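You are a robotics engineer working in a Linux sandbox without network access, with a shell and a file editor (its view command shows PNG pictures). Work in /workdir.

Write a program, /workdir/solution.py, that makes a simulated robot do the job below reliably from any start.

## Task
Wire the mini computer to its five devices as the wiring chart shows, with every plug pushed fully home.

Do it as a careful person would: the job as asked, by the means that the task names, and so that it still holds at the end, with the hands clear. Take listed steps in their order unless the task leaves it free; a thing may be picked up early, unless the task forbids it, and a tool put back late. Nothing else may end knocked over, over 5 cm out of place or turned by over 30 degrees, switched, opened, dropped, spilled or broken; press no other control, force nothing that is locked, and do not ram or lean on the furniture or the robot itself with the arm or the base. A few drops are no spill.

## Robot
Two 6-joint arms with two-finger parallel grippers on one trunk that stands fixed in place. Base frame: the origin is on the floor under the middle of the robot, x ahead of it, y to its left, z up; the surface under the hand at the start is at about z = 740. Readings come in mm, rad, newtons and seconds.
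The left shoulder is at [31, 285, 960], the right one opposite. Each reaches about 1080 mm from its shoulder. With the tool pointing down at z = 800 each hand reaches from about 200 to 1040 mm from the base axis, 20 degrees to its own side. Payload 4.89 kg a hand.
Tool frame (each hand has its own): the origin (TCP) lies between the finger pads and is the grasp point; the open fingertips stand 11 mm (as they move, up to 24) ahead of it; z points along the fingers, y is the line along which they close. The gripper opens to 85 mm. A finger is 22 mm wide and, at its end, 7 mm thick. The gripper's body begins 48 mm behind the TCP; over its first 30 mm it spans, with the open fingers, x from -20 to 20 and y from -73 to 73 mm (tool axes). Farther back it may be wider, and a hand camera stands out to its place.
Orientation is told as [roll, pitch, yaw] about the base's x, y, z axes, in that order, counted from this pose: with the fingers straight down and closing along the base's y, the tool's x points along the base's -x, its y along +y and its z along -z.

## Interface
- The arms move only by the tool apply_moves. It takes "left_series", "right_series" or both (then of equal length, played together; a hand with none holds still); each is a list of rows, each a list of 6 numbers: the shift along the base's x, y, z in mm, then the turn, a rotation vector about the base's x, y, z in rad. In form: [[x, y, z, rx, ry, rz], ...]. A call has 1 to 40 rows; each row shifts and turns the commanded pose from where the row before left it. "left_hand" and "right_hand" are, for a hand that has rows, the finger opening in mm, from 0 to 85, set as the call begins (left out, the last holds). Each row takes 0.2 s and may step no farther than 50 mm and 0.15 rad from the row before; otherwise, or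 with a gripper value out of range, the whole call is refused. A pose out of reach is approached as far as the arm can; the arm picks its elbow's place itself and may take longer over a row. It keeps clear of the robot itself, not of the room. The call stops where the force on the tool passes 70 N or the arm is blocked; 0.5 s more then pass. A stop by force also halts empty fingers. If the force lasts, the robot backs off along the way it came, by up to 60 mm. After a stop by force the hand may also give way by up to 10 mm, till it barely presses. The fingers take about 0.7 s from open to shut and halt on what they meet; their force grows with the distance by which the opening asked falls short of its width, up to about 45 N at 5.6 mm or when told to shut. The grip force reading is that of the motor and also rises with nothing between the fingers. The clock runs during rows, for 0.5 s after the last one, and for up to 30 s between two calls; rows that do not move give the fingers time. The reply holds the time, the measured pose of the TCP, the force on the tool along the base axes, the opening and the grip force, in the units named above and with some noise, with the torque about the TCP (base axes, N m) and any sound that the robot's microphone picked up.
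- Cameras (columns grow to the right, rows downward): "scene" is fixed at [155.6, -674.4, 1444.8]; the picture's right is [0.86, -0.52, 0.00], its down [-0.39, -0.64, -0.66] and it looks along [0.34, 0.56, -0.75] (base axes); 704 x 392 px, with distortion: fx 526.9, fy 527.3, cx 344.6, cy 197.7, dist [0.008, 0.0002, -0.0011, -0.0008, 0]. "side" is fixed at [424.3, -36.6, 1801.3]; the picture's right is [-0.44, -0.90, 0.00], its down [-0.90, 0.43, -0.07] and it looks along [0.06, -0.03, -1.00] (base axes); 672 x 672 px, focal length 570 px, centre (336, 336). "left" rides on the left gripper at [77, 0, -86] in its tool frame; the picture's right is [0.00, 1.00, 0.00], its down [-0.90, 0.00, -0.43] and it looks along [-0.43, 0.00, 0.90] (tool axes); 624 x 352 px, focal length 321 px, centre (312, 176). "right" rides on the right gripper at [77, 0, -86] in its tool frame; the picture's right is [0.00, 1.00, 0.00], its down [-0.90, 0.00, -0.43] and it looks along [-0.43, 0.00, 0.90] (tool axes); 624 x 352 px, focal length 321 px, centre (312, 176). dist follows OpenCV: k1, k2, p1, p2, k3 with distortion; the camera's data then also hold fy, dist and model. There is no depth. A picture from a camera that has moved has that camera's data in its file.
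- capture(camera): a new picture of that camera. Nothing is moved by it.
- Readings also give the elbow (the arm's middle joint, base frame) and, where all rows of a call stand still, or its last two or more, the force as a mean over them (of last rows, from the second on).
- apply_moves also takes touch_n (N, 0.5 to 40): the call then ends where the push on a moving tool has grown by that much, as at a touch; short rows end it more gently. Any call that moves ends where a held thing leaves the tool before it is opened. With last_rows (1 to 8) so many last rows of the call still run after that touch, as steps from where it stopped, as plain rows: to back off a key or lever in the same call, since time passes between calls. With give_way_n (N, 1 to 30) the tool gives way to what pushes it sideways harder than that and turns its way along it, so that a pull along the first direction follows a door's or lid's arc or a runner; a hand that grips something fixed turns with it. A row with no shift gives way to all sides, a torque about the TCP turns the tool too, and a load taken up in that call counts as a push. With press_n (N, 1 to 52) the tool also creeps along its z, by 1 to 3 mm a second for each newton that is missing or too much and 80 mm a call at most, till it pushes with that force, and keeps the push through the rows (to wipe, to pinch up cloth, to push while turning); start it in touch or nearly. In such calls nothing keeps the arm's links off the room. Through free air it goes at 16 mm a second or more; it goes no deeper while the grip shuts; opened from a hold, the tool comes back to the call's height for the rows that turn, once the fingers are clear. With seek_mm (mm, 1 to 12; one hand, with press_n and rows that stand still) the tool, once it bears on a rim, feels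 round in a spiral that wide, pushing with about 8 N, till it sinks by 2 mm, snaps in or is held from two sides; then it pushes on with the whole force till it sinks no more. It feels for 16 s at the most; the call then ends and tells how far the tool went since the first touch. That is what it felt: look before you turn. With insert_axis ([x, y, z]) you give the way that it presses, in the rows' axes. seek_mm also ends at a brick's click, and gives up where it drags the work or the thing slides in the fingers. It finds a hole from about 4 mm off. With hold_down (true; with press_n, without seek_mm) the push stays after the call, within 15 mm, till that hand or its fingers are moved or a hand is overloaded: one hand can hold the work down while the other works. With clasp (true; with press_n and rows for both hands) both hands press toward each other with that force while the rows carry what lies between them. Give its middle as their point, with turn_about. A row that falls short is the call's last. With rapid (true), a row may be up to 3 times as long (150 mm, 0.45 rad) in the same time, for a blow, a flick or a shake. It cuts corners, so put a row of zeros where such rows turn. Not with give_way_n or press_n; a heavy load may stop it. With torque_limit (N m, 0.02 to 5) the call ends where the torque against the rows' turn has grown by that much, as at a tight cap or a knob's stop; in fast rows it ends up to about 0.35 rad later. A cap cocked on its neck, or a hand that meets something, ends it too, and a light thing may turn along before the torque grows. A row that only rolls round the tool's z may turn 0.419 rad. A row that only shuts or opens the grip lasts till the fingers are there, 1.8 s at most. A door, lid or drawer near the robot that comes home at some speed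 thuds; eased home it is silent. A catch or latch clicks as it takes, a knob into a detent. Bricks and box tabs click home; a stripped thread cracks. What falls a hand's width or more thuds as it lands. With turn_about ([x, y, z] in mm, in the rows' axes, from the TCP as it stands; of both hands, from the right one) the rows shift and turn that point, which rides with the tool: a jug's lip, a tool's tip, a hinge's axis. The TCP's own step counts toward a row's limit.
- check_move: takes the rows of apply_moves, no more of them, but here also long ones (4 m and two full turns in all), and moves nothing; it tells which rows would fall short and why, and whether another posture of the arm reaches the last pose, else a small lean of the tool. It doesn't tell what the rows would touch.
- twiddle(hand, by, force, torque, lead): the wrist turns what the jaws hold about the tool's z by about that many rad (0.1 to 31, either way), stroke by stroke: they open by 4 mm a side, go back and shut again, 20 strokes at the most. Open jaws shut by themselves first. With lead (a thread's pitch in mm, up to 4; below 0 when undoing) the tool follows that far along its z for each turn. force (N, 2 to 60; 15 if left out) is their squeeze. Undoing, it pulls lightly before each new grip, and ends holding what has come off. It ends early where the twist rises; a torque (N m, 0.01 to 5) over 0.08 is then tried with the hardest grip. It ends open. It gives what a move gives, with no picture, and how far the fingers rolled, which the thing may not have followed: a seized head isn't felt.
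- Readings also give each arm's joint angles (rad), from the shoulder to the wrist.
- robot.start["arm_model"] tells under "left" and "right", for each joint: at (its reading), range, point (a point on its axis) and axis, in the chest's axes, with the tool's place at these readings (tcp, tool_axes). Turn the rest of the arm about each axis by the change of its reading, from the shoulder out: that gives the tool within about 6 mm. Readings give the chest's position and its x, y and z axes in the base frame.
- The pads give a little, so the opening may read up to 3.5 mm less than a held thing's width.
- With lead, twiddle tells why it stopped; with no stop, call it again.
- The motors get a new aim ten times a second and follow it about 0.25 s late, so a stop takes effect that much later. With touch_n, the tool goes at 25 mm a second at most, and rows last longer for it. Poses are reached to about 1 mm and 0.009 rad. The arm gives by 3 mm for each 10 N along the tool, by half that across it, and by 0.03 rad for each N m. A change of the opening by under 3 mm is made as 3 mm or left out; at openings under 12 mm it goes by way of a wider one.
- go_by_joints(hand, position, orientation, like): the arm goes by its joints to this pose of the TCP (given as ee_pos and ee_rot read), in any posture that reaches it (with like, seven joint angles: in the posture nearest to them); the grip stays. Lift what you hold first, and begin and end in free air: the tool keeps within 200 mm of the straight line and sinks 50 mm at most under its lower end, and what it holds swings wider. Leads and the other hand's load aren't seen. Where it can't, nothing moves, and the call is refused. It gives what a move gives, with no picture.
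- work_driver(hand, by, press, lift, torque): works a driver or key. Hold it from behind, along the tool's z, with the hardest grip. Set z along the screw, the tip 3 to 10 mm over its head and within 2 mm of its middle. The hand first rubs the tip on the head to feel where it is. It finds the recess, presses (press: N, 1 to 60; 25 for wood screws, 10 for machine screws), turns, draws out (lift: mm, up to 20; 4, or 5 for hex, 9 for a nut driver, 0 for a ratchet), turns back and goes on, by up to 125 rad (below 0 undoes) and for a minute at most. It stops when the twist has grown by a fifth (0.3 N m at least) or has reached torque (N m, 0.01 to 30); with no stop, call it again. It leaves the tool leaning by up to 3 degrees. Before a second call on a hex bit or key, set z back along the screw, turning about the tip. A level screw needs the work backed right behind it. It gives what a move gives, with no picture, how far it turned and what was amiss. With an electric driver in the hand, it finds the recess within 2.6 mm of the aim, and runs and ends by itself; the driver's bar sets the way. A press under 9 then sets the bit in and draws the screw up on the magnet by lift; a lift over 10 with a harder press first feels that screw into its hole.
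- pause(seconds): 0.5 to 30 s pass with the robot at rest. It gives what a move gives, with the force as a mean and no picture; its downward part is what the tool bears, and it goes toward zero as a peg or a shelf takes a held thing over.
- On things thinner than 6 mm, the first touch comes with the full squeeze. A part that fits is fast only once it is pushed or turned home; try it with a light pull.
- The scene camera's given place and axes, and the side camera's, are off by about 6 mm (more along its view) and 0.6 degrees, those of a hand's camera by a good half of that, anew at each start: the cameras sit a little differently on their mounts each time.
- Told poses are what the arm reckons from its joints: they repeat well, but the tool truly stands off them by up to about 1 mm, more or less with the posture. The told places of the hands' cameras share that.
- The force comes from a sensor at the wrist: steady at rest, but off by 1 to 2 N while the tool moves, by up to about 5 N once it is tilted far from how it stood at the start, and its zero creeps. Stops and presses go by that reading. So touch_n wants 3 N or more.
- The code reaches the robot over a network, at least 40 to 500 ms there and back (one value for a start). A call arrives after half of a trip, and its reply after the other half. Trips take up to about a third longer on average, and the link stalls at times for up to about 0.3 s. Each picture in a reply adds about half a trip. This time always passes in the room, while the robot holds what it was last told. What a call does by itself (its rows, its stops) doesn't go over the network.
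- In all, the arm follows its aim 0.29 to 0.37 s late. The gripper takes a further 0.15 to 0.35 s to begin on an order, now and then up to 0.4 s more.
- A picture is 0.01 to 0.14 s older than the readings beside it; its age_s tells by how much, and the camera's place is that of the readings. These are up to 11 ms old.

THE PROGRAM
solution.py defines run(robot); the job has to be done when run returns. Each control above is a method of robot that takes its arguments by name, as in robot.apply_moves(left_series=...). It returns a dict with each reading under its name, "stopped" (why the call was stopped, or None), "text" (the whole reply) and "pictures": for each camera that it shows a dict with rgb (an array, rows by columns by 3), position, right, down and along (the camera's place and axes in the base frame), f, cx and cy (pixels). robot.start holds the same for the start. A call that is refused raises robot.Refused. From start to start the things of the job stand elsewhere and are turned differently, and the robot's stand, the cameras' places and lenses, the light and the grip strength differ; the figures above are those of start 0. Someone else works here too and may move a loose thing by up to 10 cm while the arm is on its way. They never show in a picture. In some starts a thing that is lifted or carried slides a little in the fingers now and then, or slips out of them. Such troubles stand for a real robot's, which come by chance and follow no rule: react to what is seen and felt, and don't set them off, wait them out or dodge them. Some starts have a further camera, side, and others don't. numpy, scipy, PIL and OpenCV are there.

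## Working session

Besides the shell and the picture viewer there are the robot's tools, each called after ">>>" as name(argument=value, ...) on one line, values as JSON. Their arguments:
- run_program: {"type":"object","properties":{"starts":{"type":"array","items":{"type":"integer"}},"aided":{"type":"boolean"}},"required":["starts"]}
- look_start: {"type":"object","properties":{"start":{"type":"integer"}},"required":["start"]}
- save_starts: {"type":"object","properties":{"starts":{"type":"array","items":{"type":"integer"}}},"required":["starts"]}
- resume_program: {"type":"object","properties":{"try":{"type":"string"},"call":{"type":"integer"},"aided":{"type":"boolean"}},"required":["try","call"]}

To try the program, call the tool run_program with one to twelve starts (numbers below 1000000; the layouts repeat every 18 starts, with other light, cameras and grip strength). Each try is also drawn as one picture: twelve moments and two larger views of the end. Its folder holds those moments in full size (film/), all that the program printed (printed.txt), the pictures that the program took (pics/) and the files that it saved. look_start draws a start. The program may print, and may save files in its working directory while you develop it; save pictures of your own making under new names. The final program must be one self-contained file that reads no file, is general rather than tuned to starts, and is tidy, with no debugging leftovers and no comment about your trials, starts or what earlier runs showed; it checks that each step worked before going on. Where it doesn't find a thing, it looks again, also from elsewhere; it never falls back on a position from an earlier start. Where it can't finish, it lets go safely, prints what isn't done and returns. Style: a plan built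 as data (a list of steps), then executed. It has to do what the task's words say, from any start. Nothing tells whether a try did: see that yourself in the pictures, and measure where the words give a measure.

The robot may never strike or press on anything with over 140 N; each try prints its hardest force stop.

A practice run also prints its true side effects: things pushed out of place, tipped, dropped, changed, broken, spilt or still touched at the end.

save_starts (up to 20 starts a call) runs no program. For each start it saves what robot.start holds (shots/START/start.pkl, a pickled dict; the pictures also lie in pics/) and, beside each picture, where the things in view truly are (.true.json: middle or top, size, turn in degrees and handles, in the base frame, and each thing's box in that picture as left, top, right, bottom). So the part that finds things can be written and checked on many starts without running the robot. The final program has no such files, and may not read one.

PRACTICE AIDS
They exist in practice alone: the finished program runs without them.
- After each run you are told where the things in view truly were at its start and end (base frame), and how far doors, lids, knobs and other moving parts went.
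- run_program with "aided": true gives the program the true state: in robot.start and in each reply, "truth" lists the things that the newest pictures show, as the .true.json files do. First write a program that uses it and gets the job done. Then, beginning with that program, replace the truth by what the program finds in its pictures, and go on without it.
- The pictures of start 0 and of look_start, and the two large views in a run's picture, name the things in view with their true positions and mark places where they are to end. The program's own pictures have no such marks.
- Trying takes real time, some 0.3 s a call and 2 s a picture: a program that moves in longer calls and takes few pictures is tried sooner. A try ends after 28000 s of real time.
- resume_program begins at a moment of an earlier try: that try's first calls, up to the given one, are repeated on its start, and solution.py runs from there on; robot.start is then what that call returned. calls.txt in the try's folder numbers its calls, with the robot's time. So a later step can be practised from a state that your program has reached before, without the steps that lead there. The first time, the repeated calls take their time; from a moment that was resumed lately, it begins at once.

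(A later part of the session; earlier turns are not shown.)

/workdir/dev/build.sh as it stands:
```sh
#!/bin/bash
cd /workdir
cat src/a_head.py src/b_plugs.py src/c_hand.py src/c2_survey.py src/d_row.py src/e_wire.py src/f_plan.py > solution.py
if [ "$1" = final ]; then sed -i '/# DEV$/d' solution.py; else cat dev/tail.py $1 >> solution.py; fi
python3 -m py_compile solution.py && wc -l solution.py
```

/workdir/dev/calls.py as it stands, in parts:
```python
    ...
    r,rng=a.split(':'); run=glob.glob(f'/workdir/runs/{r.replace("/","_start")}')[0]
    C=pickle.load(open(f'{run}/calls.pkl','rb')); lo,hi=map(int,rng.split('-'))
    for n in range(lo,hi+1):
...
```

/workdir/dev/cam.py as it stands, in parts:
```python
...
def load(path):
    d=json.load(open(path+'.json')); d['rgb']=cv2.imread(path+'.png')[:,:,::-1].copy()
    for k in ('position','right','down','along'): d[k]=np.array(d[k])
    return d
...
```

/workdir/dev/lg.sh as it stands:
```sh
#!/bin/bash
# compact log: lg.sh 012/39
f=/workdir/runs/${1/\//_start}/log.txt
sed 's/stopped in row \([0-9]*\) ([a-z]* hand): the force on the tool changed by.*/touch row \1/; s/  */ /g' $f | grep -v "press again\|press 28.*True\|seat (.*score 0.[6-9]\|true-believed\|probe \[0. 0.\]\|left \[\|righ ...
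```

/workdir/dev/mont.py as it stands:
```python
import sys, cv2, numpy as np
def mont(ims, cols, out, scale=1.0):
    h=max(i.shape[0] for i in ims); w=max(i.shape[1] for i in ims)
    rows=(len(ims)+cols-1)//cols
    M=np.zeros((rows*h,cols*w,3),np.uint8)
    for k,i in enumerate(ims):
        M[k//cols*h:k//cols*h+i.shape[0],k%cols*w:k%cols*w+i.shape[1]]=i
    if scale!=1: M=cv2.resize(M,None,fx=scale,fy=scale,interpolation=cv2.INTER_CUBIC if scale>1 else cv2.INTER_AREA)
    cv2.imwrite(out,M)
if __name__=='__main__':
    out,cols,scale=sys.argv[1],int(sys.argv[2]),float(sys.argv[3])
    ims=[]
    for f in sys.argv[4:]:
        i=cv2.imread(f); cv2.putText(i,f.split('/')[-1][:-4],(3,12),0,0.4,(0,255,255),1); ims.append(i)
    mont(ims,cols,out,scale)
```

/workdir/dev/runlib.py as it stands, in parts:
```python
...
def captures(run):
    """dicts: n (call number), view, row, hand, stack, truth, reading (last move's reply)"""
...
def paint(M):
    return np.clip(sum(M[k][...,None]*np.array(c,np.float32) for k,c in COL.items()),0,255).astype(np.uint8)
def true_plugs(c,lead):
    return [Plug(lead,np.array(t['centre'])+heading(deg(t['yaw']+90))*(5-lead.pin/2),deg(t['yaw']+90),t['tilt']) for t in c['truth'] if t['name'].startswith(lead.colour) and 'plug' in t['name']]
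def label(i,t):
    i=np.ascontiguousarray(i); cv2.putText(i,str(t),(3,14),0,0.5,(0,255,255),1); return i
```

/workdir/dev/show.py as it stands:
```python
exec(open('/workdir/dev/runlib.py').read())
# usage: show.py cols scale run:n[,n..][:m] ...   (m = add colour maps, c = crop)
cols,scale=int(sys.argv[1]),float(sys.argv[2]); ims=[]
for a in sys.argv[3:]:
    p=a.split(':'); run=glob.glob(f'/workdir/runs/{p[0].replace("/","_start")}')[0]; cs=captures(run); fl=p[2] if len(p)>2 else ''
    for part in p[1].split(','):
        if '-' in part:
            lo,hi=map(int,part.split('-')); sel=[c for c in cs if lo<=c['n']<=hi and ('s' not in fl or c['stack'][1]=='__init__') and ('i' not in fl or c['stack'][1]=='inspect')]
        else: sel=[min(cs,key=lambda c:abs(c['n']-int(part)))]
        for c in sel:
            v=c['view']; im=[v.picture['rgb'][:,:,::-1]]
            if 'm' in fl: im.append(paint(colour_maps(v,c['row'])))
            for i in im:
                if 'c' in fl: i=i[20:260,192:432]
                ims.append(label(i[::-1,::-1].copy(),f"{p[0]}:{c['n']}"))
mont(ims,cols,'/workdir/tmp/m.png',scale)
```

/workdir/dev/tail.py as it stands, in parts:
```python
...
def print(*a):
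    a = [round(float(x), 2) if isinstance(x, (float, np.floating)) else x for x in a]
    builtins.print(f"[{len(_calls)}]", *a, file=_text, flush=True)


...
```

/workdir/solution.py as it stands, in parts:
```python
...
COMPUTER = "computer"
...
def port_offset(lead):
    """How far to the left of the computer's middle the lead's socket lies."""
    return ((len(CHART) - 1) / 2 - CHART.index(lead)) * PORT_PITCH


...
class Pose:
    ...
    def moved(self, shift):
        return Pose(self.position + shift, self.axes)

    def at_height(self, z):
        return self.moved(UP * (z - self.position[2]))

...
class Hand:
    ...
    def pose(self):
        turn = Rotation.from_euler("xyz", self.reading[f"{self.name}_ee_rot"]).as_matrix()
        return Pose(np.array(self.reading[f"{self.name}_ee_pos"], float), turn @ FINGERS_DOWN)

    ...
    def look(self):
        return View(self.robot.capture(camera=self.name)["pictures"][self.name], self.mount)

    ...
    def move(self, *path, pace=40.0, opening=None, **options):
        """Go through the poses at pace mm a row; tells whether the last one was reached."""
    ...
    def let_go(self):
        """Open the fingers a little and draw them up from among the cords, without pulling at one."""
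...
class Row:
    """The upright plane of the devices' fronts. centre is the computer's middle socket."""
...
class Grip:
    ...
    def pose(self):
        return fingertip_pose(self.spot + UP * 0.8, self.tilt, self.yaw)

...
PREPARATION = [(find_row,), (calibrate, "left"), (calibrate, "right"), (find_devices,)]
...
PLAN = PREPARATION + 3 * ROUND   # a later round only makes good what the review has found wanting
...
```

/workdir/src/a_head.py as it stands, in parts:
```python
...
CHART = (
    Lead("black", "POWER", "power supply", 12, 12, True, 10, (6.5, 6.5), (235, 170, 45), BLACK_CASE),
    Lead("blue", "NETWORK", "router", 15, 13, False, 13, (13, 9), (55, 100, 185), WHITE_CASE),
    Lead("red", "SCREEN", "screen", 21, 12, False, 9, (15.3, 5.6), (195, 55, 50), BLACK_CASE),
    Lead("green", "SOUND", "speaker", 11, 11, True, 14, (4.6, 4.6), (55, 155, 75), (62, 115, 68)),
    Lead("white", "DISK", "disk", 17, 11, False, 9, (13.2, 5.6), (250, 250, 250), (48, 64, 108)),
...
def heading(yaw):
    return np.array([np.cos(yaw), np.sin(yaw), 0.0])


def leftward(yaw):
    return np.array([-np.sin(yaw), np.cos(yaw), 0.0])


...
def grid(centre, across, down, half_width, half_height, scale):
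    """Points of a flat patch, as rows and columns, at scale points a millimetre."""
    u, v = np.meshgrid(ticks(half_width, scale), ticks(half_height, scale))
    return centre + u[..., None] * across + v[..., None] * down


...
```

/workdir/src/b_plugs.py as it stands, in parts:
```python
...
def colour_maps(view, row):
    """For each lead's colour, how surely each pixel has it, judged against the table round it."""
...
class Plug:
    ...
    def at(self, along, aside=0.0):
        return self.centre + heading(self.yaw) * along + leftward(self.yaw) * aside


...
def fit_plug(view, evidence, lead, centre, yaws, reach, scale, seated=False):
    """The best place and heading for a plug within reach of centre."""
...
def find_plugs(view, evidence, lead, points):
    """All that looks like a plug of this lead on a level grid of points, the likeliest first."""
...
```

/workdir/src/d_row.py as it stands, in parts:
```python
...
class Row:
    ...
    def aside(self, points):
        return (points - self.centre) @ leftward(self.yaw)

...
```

View /workdir/tmp/m.png

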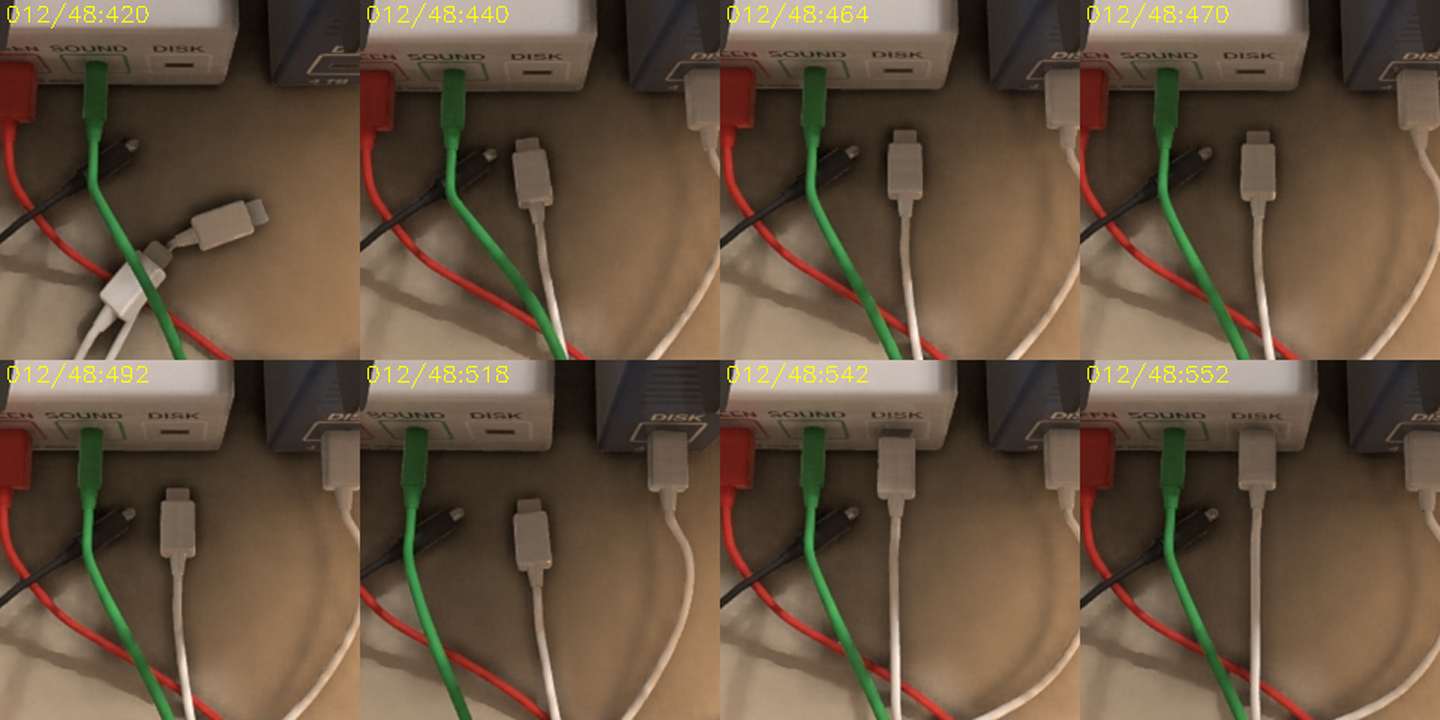

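```bash
cd /workdir && cat > tmp/bk.py <<'E'
exec(open('/workdir/dev/runlib.py').read())
cs=captures('/workdir/runs/012_start48')
lead=CHART[0]; ims=[]
for n in (464,518,555,559,563,588,606,690):
    c=min(cs,key=lambda c:abs(c['n']-n)); v=c['view']; row=c['row']; M=colour_maps(v,row)
    pts=grid(row.at(row.aside(v.position),175,6),heading(row.yaw),leftward(row.yaw),165,340,1)
    print(c['n'],c['hand'],round(v.position[2]),[(p.centre[:2].round(),round(np.degrees(p.yaw)),round(p.score,2)) for p in find_plugs(v,M['black'],lead,pts)][:4],[(p.centre[:2].round(),round(np.degrees(p.yaw)),round(fit_plug(v,M['black'],lead,p.centre,[p.yaw],4,2).score,2)) for p in true_plugs(c,lead)])
    if n in (464,555,559): ims+= [label(v.picture['rgb'][::-1,::-1,::-1].copy(),n),paint(M)[::-1,::-1].copy()]
mont(ims,2,'/workdir/tmp/m.png',1)
E
python3 tmp/bk.py
```

```text
464 right 994 [] [(array([540., 211.]), -2, -0.15), (array([508.,  -2.]), -57, 0.25)]
518 right 993 [(array([510.,  -2.]), -54, 0.32)] [(array([540., 211.]), -2, -0.01), (array([508.,  -2.]), -57, 0.3)]
555 left 1093 [(array([367., 102.]), 147, 0.44), (array([510.,  -0.]), -23, 0.4)] [(array([540., 211.]), -2, 0.5), (array([508.,  -2.]), -57, 0.31)]
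559 left 1093 [] [(array([540., 211.]), -2, 0.3), (array([508.,  -2.]), -57, 0.38)]
563 left 1093 [(array([545., 231.]), 171, 0.77), (array([528., 229.]), -169, 0.59), (array([510.,  -2.]), -54, 0.48), (array([438., 220.]), -169, 0.41)] [(array([540., 211.]), -2, 0.72), (array([508.,  -2.]), -57, 0.46)]
588 left 1093 [(array([368., 101.]), 147, 0.41), (array([508.,  -1.]), -41, 0.41), (array([372., 188.]), -155, 0.4)] [(array([540., 211.]), -4, 0.51), (array([508.,  -2.]), -57, 0.36)]
606 left 1094 [(array([545., 232.]), 168, 0.74), (array([510.,  -2.]), -54, 0.5), (array([518., 233.]), 170, 0.47), (array([442., 225.]), -170, 0.41)] [(array([540., 211.]), -4, 0.71), (array([508.,  -2.]), -57, 0.48)]
690 left 983 [(array([538., 224.]), 168, 0.73), (array([509.,  -1.]), -37, 0.49), (array([518., 225.]), 169, 0.49), (array([446., 222.]), -176, 0.46)] [(array([540., 211.]), -4, 0.69), (array([508.,  -2.]), -57, 0.33)]
```

View /workdir/tmp/m.png

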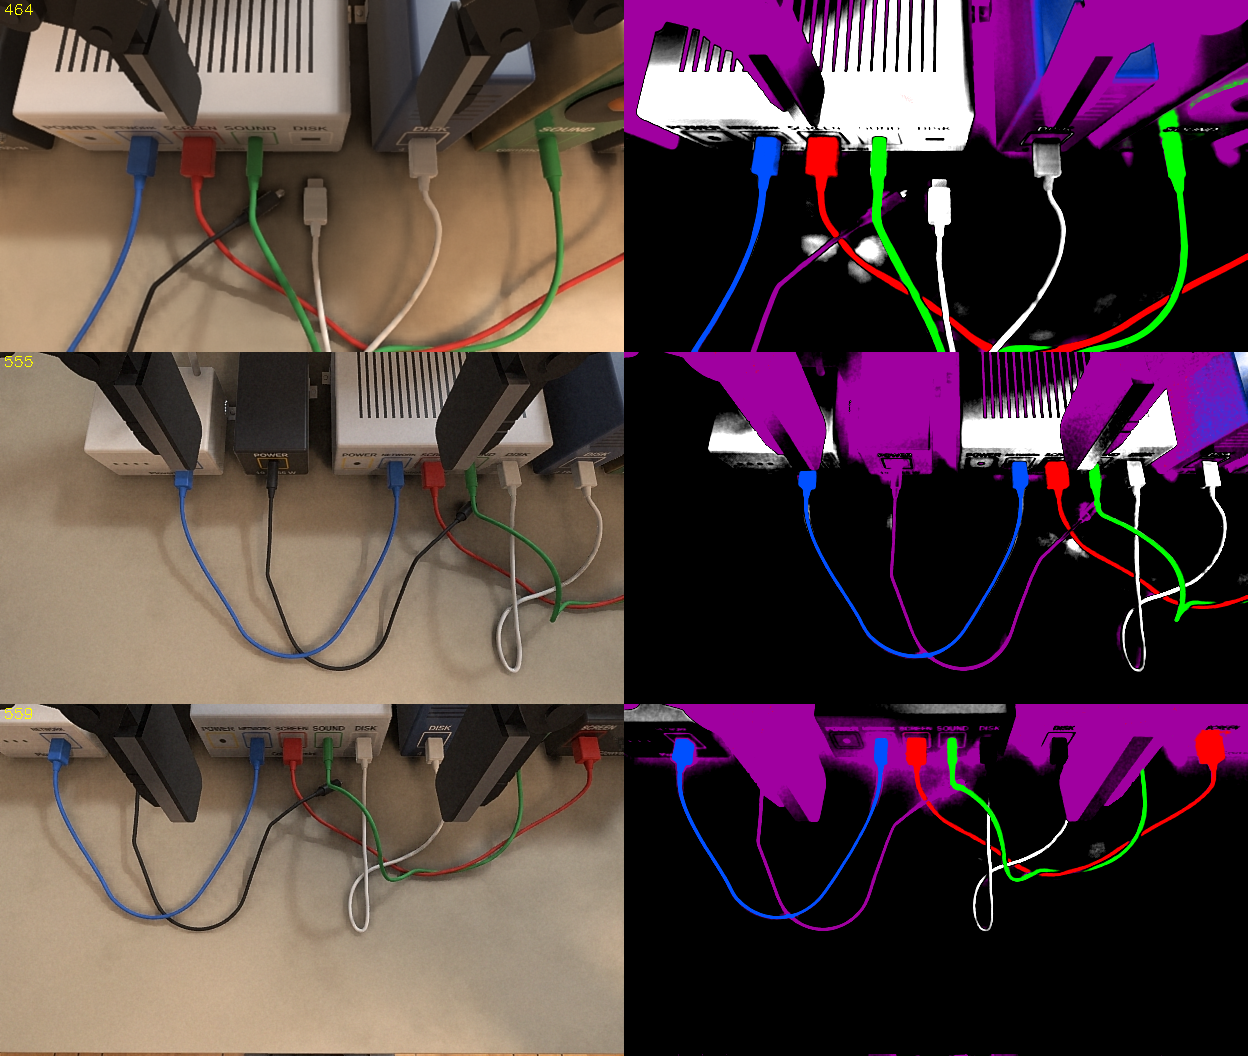

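```bash
cd /workdir && cat > dev/resume.py <<'E'
# usage: resume.py 012/48 297 [experiment.py]  -> builds solution.py that restores the job's state and goes on
import sys,pickle,glob,re,subprocess,numpy as np
run=glob.glob(f'/workdir/runs/{sys.argv[1].replace("/","_start")}')[0]; n=int(sys.argv[2])
C=pickle.load(open(run+'/calls.pkl','rb')); M=C[n-1]['mounts']
socks={};filled=set()
for l in open(run+'/log.txt'):
    m=re.match(r'\[(\d+)\]',l)
    if not m or int(m[1])>n: continue
    m=re.match(r'\[\d+\] (left|right) .*(\{.*\})',l)
    if m: socks[m[1]]={a:[float(x) for x in b.split(',')] for a,b in re.findall(r'(\w+): array\(\[(.*?)\]\)',m[2])}
    m=re.search(r"(?:seated|not home) \((\w+), '([\w ]+)'",l)
    if m: filled.add((m[1],m[2]))
state={h:(list(map(float,M[h][0])),list(map(float,M[h][1][0])),float(M[h][1][1]),socks[h]) for h in M}
src=f'''
_STATE={state!r}
_FILLED={sorted(filled)!r}
def restore(job):
    L={{l.colour:l for l in CHART}}
    for name,(mount,centre,yaw,socks) in _STATE.items():
        h=job.hands[name]; h.mount=np.array(mount); h.row=job.row=Row(np.array(centre),yaw)
        h.sockets={{(l,COMPUTER):h.row.at(port_offset(l)) for l in CHART}}
        h.sockets.update({{(L[c],L[c].device):np.array(p) for c,p in socks.items()}})
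    for c,d in _FILLED:
        job.filled.add((L[c],d)); job.home[(L[c],d)]=3.0
def experiment(job):
    for h in job.hands.values(): h.let_go()
'''
src+='PLAN=[(restore,),(lambda job: experiment(job),)]+PLAN[len(PREPARATION):]\n'
if len(sys.argv)>3: src+=open(sys.argv[3]).read()
open('/workdir/tmp/extra.py','w').write(src)
subprocess.run(['/workdir/dev/build.sh','/workdir/tmp/extra.py'])
E
cat > tmp/e1.py <<'E'
def experiment(job):
    h=job.hands['left']
    def rep(t):
        print(t,h.pose.position,np.array(h.reading['left_force']),h.opening,h.reading['left_finger_force'],bool(h.reading['stopped'])); h.look()
    rep('start')
    for k in range(6):
        ok=h.move(h.pose.at_height(h.row.table+220),pace=10,touch_n=5); rep('rise')
        if ok: break
        f=np.array(h.reading['left_force'])*[1,1,0]
        h.move(h.pose.moved(35*f/np.linalg.norm(f)),pace=10,touch_n=5); rep('yield')
    job.done=True
    for x in job.hands.values(): x.park=lambda:None; x.let_go=lambda:None
E
python3 dev/resume.py 012/48 297 tmp/e1.py; head -c 900 tmp/extra.py
```

```text
1096 solution.py

_STATE={'left': ([2.128238139046435, 1.1570852971614367, 5.807420312130249, -0.002689034593007444, -0.0027558902276955794, 0.00026434576862540186], [554.9402543197349, 39.87058707547444, 773.6057035816813], 0.0006717736969658175, {'black': [555.4, 210.1, 773.6], 'blue': [555.0, 305.0, 773.9]}), 'right': ([-1.9466434365999998, 0.4793059171323518, -3.5783187655155584, 6.441480004542455e-05, -0.0022541526228539803, 0.00565375758663101], [554.655228889546, 39.79522115290427, 773.7406743073241], -0.0007341493443517762, {'green': [554.5, -210.3, 773.7], 'white': [554.7, -120.3, 773.8], 'red': [554.7, -290.3, 773.6]})}
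_FILLED=[('black', 'power supply'), ('green', 'computer'), ('green', 'speaker'), ('red', 'computer'), ('red', 'screen'), ('white', 'computer'), ('white', 'disk')]
def restore(job):
    L={l.colour:l for l in CHART}
    for name,(mount,centre,yaw,socks) in _STATE.items():
       
```

>>> resume_program(try="012_start48", call=297, aided=true)

```text
start 48: the program ran to its end; ended at 642 s after 7 calls; force stops 0; side effects: none; picture: runs/013_start48/film.png
truly, at the start (base frame, mm): blue network lead middle [263.0, 188.0, 743.0]; blue network plug middle [381.0, 274.0, 746.0], turned -68.0 degrees; blue network plug middle [385.0, 184.0, 746.0], turned -64.0 degrees; black power lead middle [345.0, 163.0, 743.0]; black power plug middle [473.0, 227.0, 746.0], turned -80.0 degrees; black power plug middle [464.0, 146.0, 746.0], turned -77.0 degrees; white disk lead middle [357.0, 72.0, 743.0]; white disk plug middle [479.0, 90.0, 745.0], turned -102.0 degrees; white disk plug middle [481.0, 7.0, 745.0], turned -103.0 degrees; red screen lead middle [308.0, -22.0, 743.0]; red screen plug middle [437.0, -50.0, 746.0], turned -121.0 degrees; red screen plug middle [394.0, -122.0, 746.0], turned -121.0 degrees; green sound lead middle [336.0, -177.0, 742.0]; green sound plug middle [471.0, -181.0, 745.0], turned -110.0 degrees; green sound plug middle [442.0, -260.0, 745.0], turned -110.0 degrees; wiring chart middle [814.0, 40.0, 943.0], turned -90.0 degrees
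truly, at the end (base frame, mm): blue network lead middle [254.0, 219.0, 742.0]; blue network plug middle [380.0, 274.0, 746.0], turned -79.0 degrees; blue network plug middle [381.0, 168.0, 747.0], turned -98.0 degrees; black power lead middle [390.0, 159.0, 749.0]; black power plug middle [541.0, 210.0, 774.0], turned -90.0 degrees; black power plug middle [451.0, 22.0, 747.0], turned -144.0 degrees; white disk lead middle [451.0, -7.0, 757.0]; white disk plug middle [539.0, -38.0, 773.0], turned -94.0 degrees; white disk plug middle [540.0, -118.0, 774.0], turned -94.0 degrees; red screen lead middle [451.0, -121.0, 757.0]; red screen plug middle [540.0, 40.0, 774.0], turned -90.0 degrees; red screen plug middle [540.0, -290.0, 774.0], turned -91.0 degrees; green sound lead middle [427.0, -114.0, 755.0]; green sound plug middle [543.0, 0.0, 774.0], turned -90.0 degrees; green sound plug middle [543.0, -210.0, 774.0], turned -90.0 degrees; wiring chart middle [814.0, 40.0, 943.0], turned -90.0 degrees
0 setbacks; 0 lays; 0 probes; [7] Not done: black lead at the computer, blue lead at the computer, blue lead at the router [7] real 26 sim 642.2 630.0
```

```bash
cd /workdir && cat runs/013_start48/log.txt | cut -c1-160; python3 dev/show.py 3 1 013/48:1-9
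```

```text
[0] start [420.2  87.7 769.1] [-0.5 -0.9  0.1] 16.8 0.0 False
[2]       stop: experiment<<lambda> stopped in row 10 (left hand): the force on the tool changed by as much as was asked; the commanded pose now l
[2] rise [418.6  87.8 849.7] [ 1.1 -3.6 -1. ] 17.2 1.1 True
[4] yield [428.7  55.2 849.6] [-0.7 -0.1 -0.2] 16.8 0.0 False
[6] rise [428.1  55.5 960.4] [-0.4 -0.5 -0.9] 16.8 0.0 False
[7] Not done: black lead at the computer, blue lead at the computer, blue lead at the router
[7] real 26 sim 642.2 630.0
```

View /workdir/tmp/m.png

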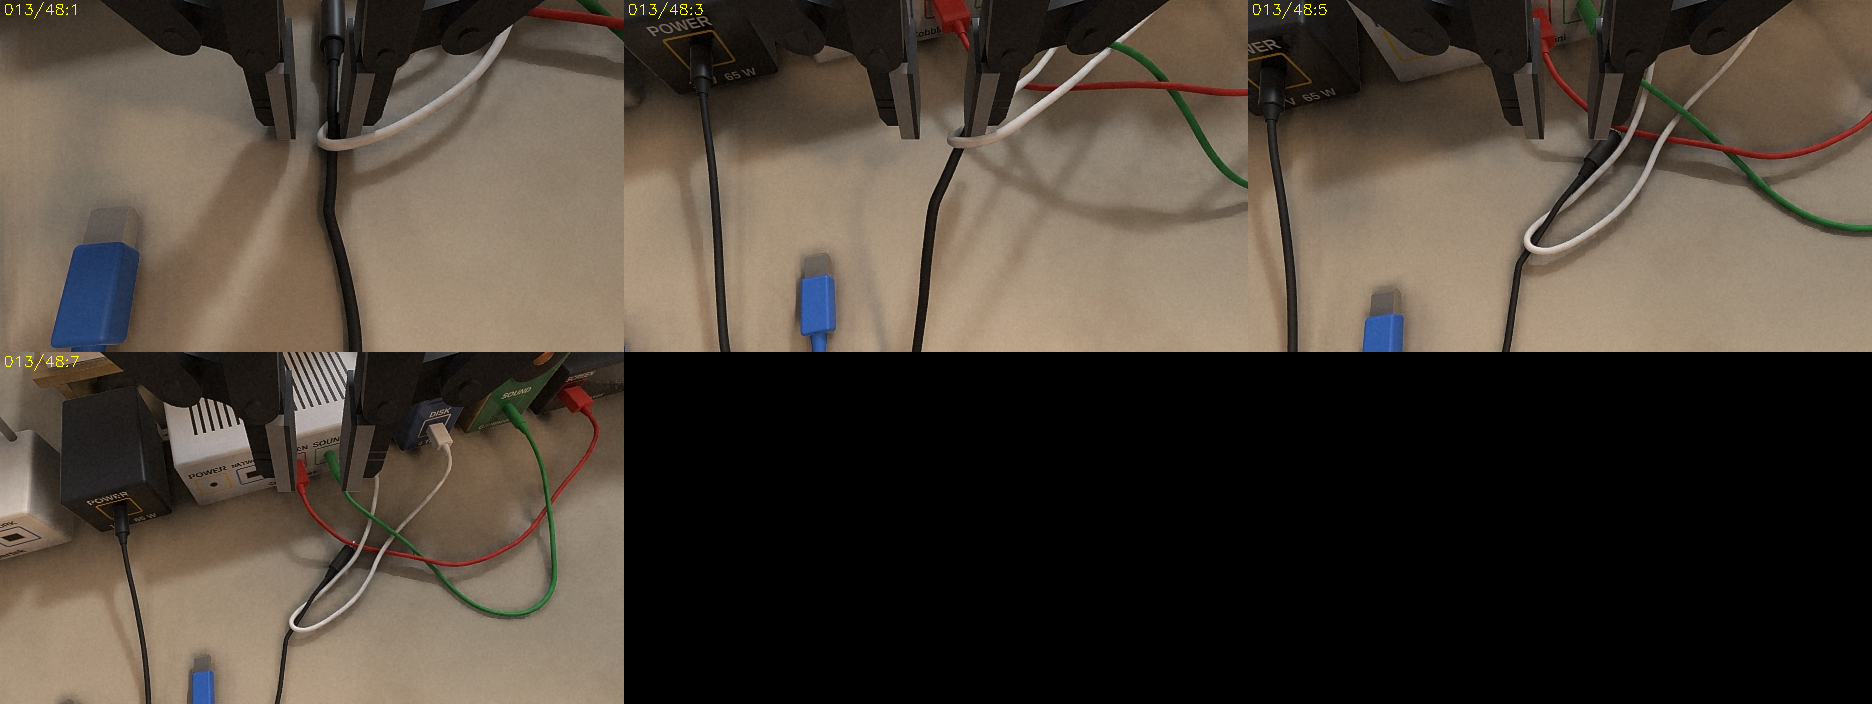

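```bash
cd /workdir && for s in 39 43 51 44; do echo == $s; dev/lg.sh 012/$s | grep -v "opening\|survey\|touch row 1[0-4]" | awk '/inspect/{if(buf ~ /lead:|stop|lay/) printf "%s\n", buf; buf=""} {sub(/tilt 15.0 turn 0.0|tilt 0.0/,""); buf=buf " " $0} END{}' | sed 's/\[[0-9]*\] \(grip\|short\|seated\|lay\|[a-z]* lead\)/\1/g' | cut -c1-230; done
```

```text
== 39
 [132] inspect <green [ 534.6 -282.4 745.3] -5deg 0.76> clutter [22, 0, 0, 0, 0, 0, 0] grip 0  short -0.17 [137] stop: carry<insert touch row 30 lay ready <green [ 491.2 -286.5 745.3] -2deg 1.00> lift 50 [140] stop: lay_ready<hand
 [208] inspect <black [565. -36.9 745.7] 7deg 0.60> clutter [164, 37, 38, 48, 61] grip 1  turn 0.0 short 3.16 black lead: something is in the fingers' way
 [217] inspect <black [566.9 -33. 745.7] 10deg 0.59> clutter [152, 30, 34, 46, 68] grip 2  turn 0.0 short 3.06 black lead: something is in the fingers' way
 [226] inspect <black [567.1 -32.9 745.7] 11deg 0.59> clutter [154, 30, 34, 52, 71] grip 3  turn -21.0 short 5.06 black lead: something is in the fingers' way black lead: the plug is not where it was
 [239] inspect <black [566.9 -33. 745.7] 11deg 0.59> clutter [153, 30, 35, 56, 69] grip 1  turn 0.0 short 3.56 lay ready <black [531. -8.8 745.7] 4deg 1.00> lift 6
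== 43
 [92] inspect <white [ 486.4 -135.3 745.3] 0deg 0.74> clutter [60, 0, 0, 0, 0, 0, 0] grip 1  turn 0.0 short 0.51 lay ready <white [ 449. -120. 745.3] 0deg 1.00> lift 6
 [145] inspect <green [ 497.6 -301.5 745.3] -51deg 0.97> clutter [37, 43, 47, 39, 54, 44, 43] grip 0  short 3.2 green lead: something is in the fingers' way
 [154] inspect <green [ 497.7 -301.7 745.3] -50deg 0.97> clutter [29, 43, 48, 43, 50, 36, 40] grip 0  short 2.7 green lead: something is in the fingers' way
 [163] inspect <green [ 497.9 -301.8 745.3] -49deg 0.96> clutter [25, 42, 48, 44, 51, 37, 37] grip 1  turn 0.0 short 3.11 green lead: something is in the fingers' way
== 51
 [112] inspect <white [609.7 106.2 745.6] -2deg 0.82> clutter [8, 0] grip 0  short 26.93 white lead: something is in the fingers' way
 [121] inspect <white [609.4 106.3 745.6] -3deg 0.85> clutter [8, 0, 0, 0, 0, 0, 0] grip 1  turn 0.0 short 9.85 white lead: something is in the fingers' way
 [130] inspect <white [609.7 106.4 745.6] -2deg 0.82> clutter [5, 0, 0, 0, 0, 0, 0] grip 0  short 26.53 white lead: something is in the fingers' way
 [139] inspect <white [609.4 106.4 745.6] -2deg 0.86> clutter [4, 0, 0, 0, 0, 0, 0] grip 2  turn 0.0 short 0.25 lay ready <white [579. 124.5 745.6] -1deg 1.00> lift 6
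 [172] inspect <green [ 546.8 -173.7 745.6] 9deg 0.79> clutter [100, 0, 0, 0, 0, 0, 0] grip 1  turn 0.0 short -0.95 lay ready <green [ 498.1 -196.1 745.6] 3deg 1.00> lift 6
 [247] inspect <black [478.9 15.6 745.6] -63deg 0.80> clutter [8, 26, 5, 0, 0, 0, 0] grip 0  short 2.6 black lead: something is in the fingers' way
 [276] inspect <blue [487.7 250.2 746.1] 0deg 0.95> clutter [75, 43, 48, 42, 18, 0, 0] grip 5  turn 0.0 short 0.42 lay ready <blue [490.9 222.5 746.1] 0deg 1.00> lift 6
== 44
 [92] inspect <white [ 497.4 -111.2 745.5] 49deg 0.91> clutter [0, 0, 0, 0, 0, 0, 0] grip 0  short -0.56 [97] stop: carry<insert stopped in row 4 (right hand): the held thing left the tool; the commanded pose is now the measured o
 [103] inspect <white [ 502.9 -111.9 745.5] 46deg 0.90> clutter [0, 0, 0, 0, 0, 0, 0] grip 0 tilt 25.0 turn 0.0 short -0.21 lay ready <white [ 486.7 -133.6 745.5] 19deg 1.00> lift 6
 [116] inspect <white [ 486.4 -133.4 745.5] 24deg 0.91> clutter [0, 0, 0, 0, 0, 46, 77] grip 1  turn 0.0 short -0.24 lay ready <white [ 470.7 -141.6 745.5] 9deg 1.00> lift 6 [123] stop: lay_ready<handle_plug touch row 2
 [129] inspect <white [ 472.1 -141. 745.5] 12deg 0.90> clutter [0, 0, 0, 17, 73, 67, 0] grip 2  turn 0.0 short 0.26 lay ready <white [ 462.7 -157.6 745.5] 5deg 1.00> lift 6
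 [162] inspect <white [469.9 -34.7 745.5] 25deg 0.76> clutter [98, 21, 0, 0, 0, 0, 0] grip 2  turn 0.0 short -0.64 lay ready <white [414.5 -29.7 745.5] 10deg 1.00> lift 6
```

```bash
cd /workdir && python3 dev/show.py 5 1.5 012/39:208,239:c 012/43:145:c 012/51:112,247:c 012/40:236,254,283:c 012/44:116,129:c; python3 - <<'E'
exec(open('/workdir/dev/runlib.py').read())
for r,n,l in (('39',208,0),('51',112,4),('43',145,3),('40',236,0),('40',283,0),('51',247,0)):
    c=[c for c in captures(f'/workdir/runs/012_start{r}') if c['n']==n][0]
    print(r,n,[(t['centre'],t['yaw'],t['tilt']) for t in c['truth'] if t['name'].startswith(CHART[l].colour) and 'plug' in t['name']])
E
```

```text
39 208 [([641.0, 160.0, 774.0], -90.0, 91), ([566.0, -37.0, 746.0], -84.0, 90)]
51 112 [([608.0, 108.0, 745.0], -93.0, 90), ([640.0, -70.0, 774.0], -90.0, 91)]
43 145 [([499.0, -303.0, 746.0], -141.0, 88), ([439.0, -374.0, 746.0], -125.0, 90)]
40 236 [([394.0, -26.0, 746.0], -95.0, 90), ([373.0, -41.0, 746.0], -72.0, 90)]
40 283 [([541.0, 110.0, 774.0], -90.0, 91), ([390.0, -59.0, 746.0], -94.0, 90)]
51 247 [([641.0, 260.0, 774.0], -90.0, 91), ([479.0, 12.0, 746.0], -152.0, 89)]
```

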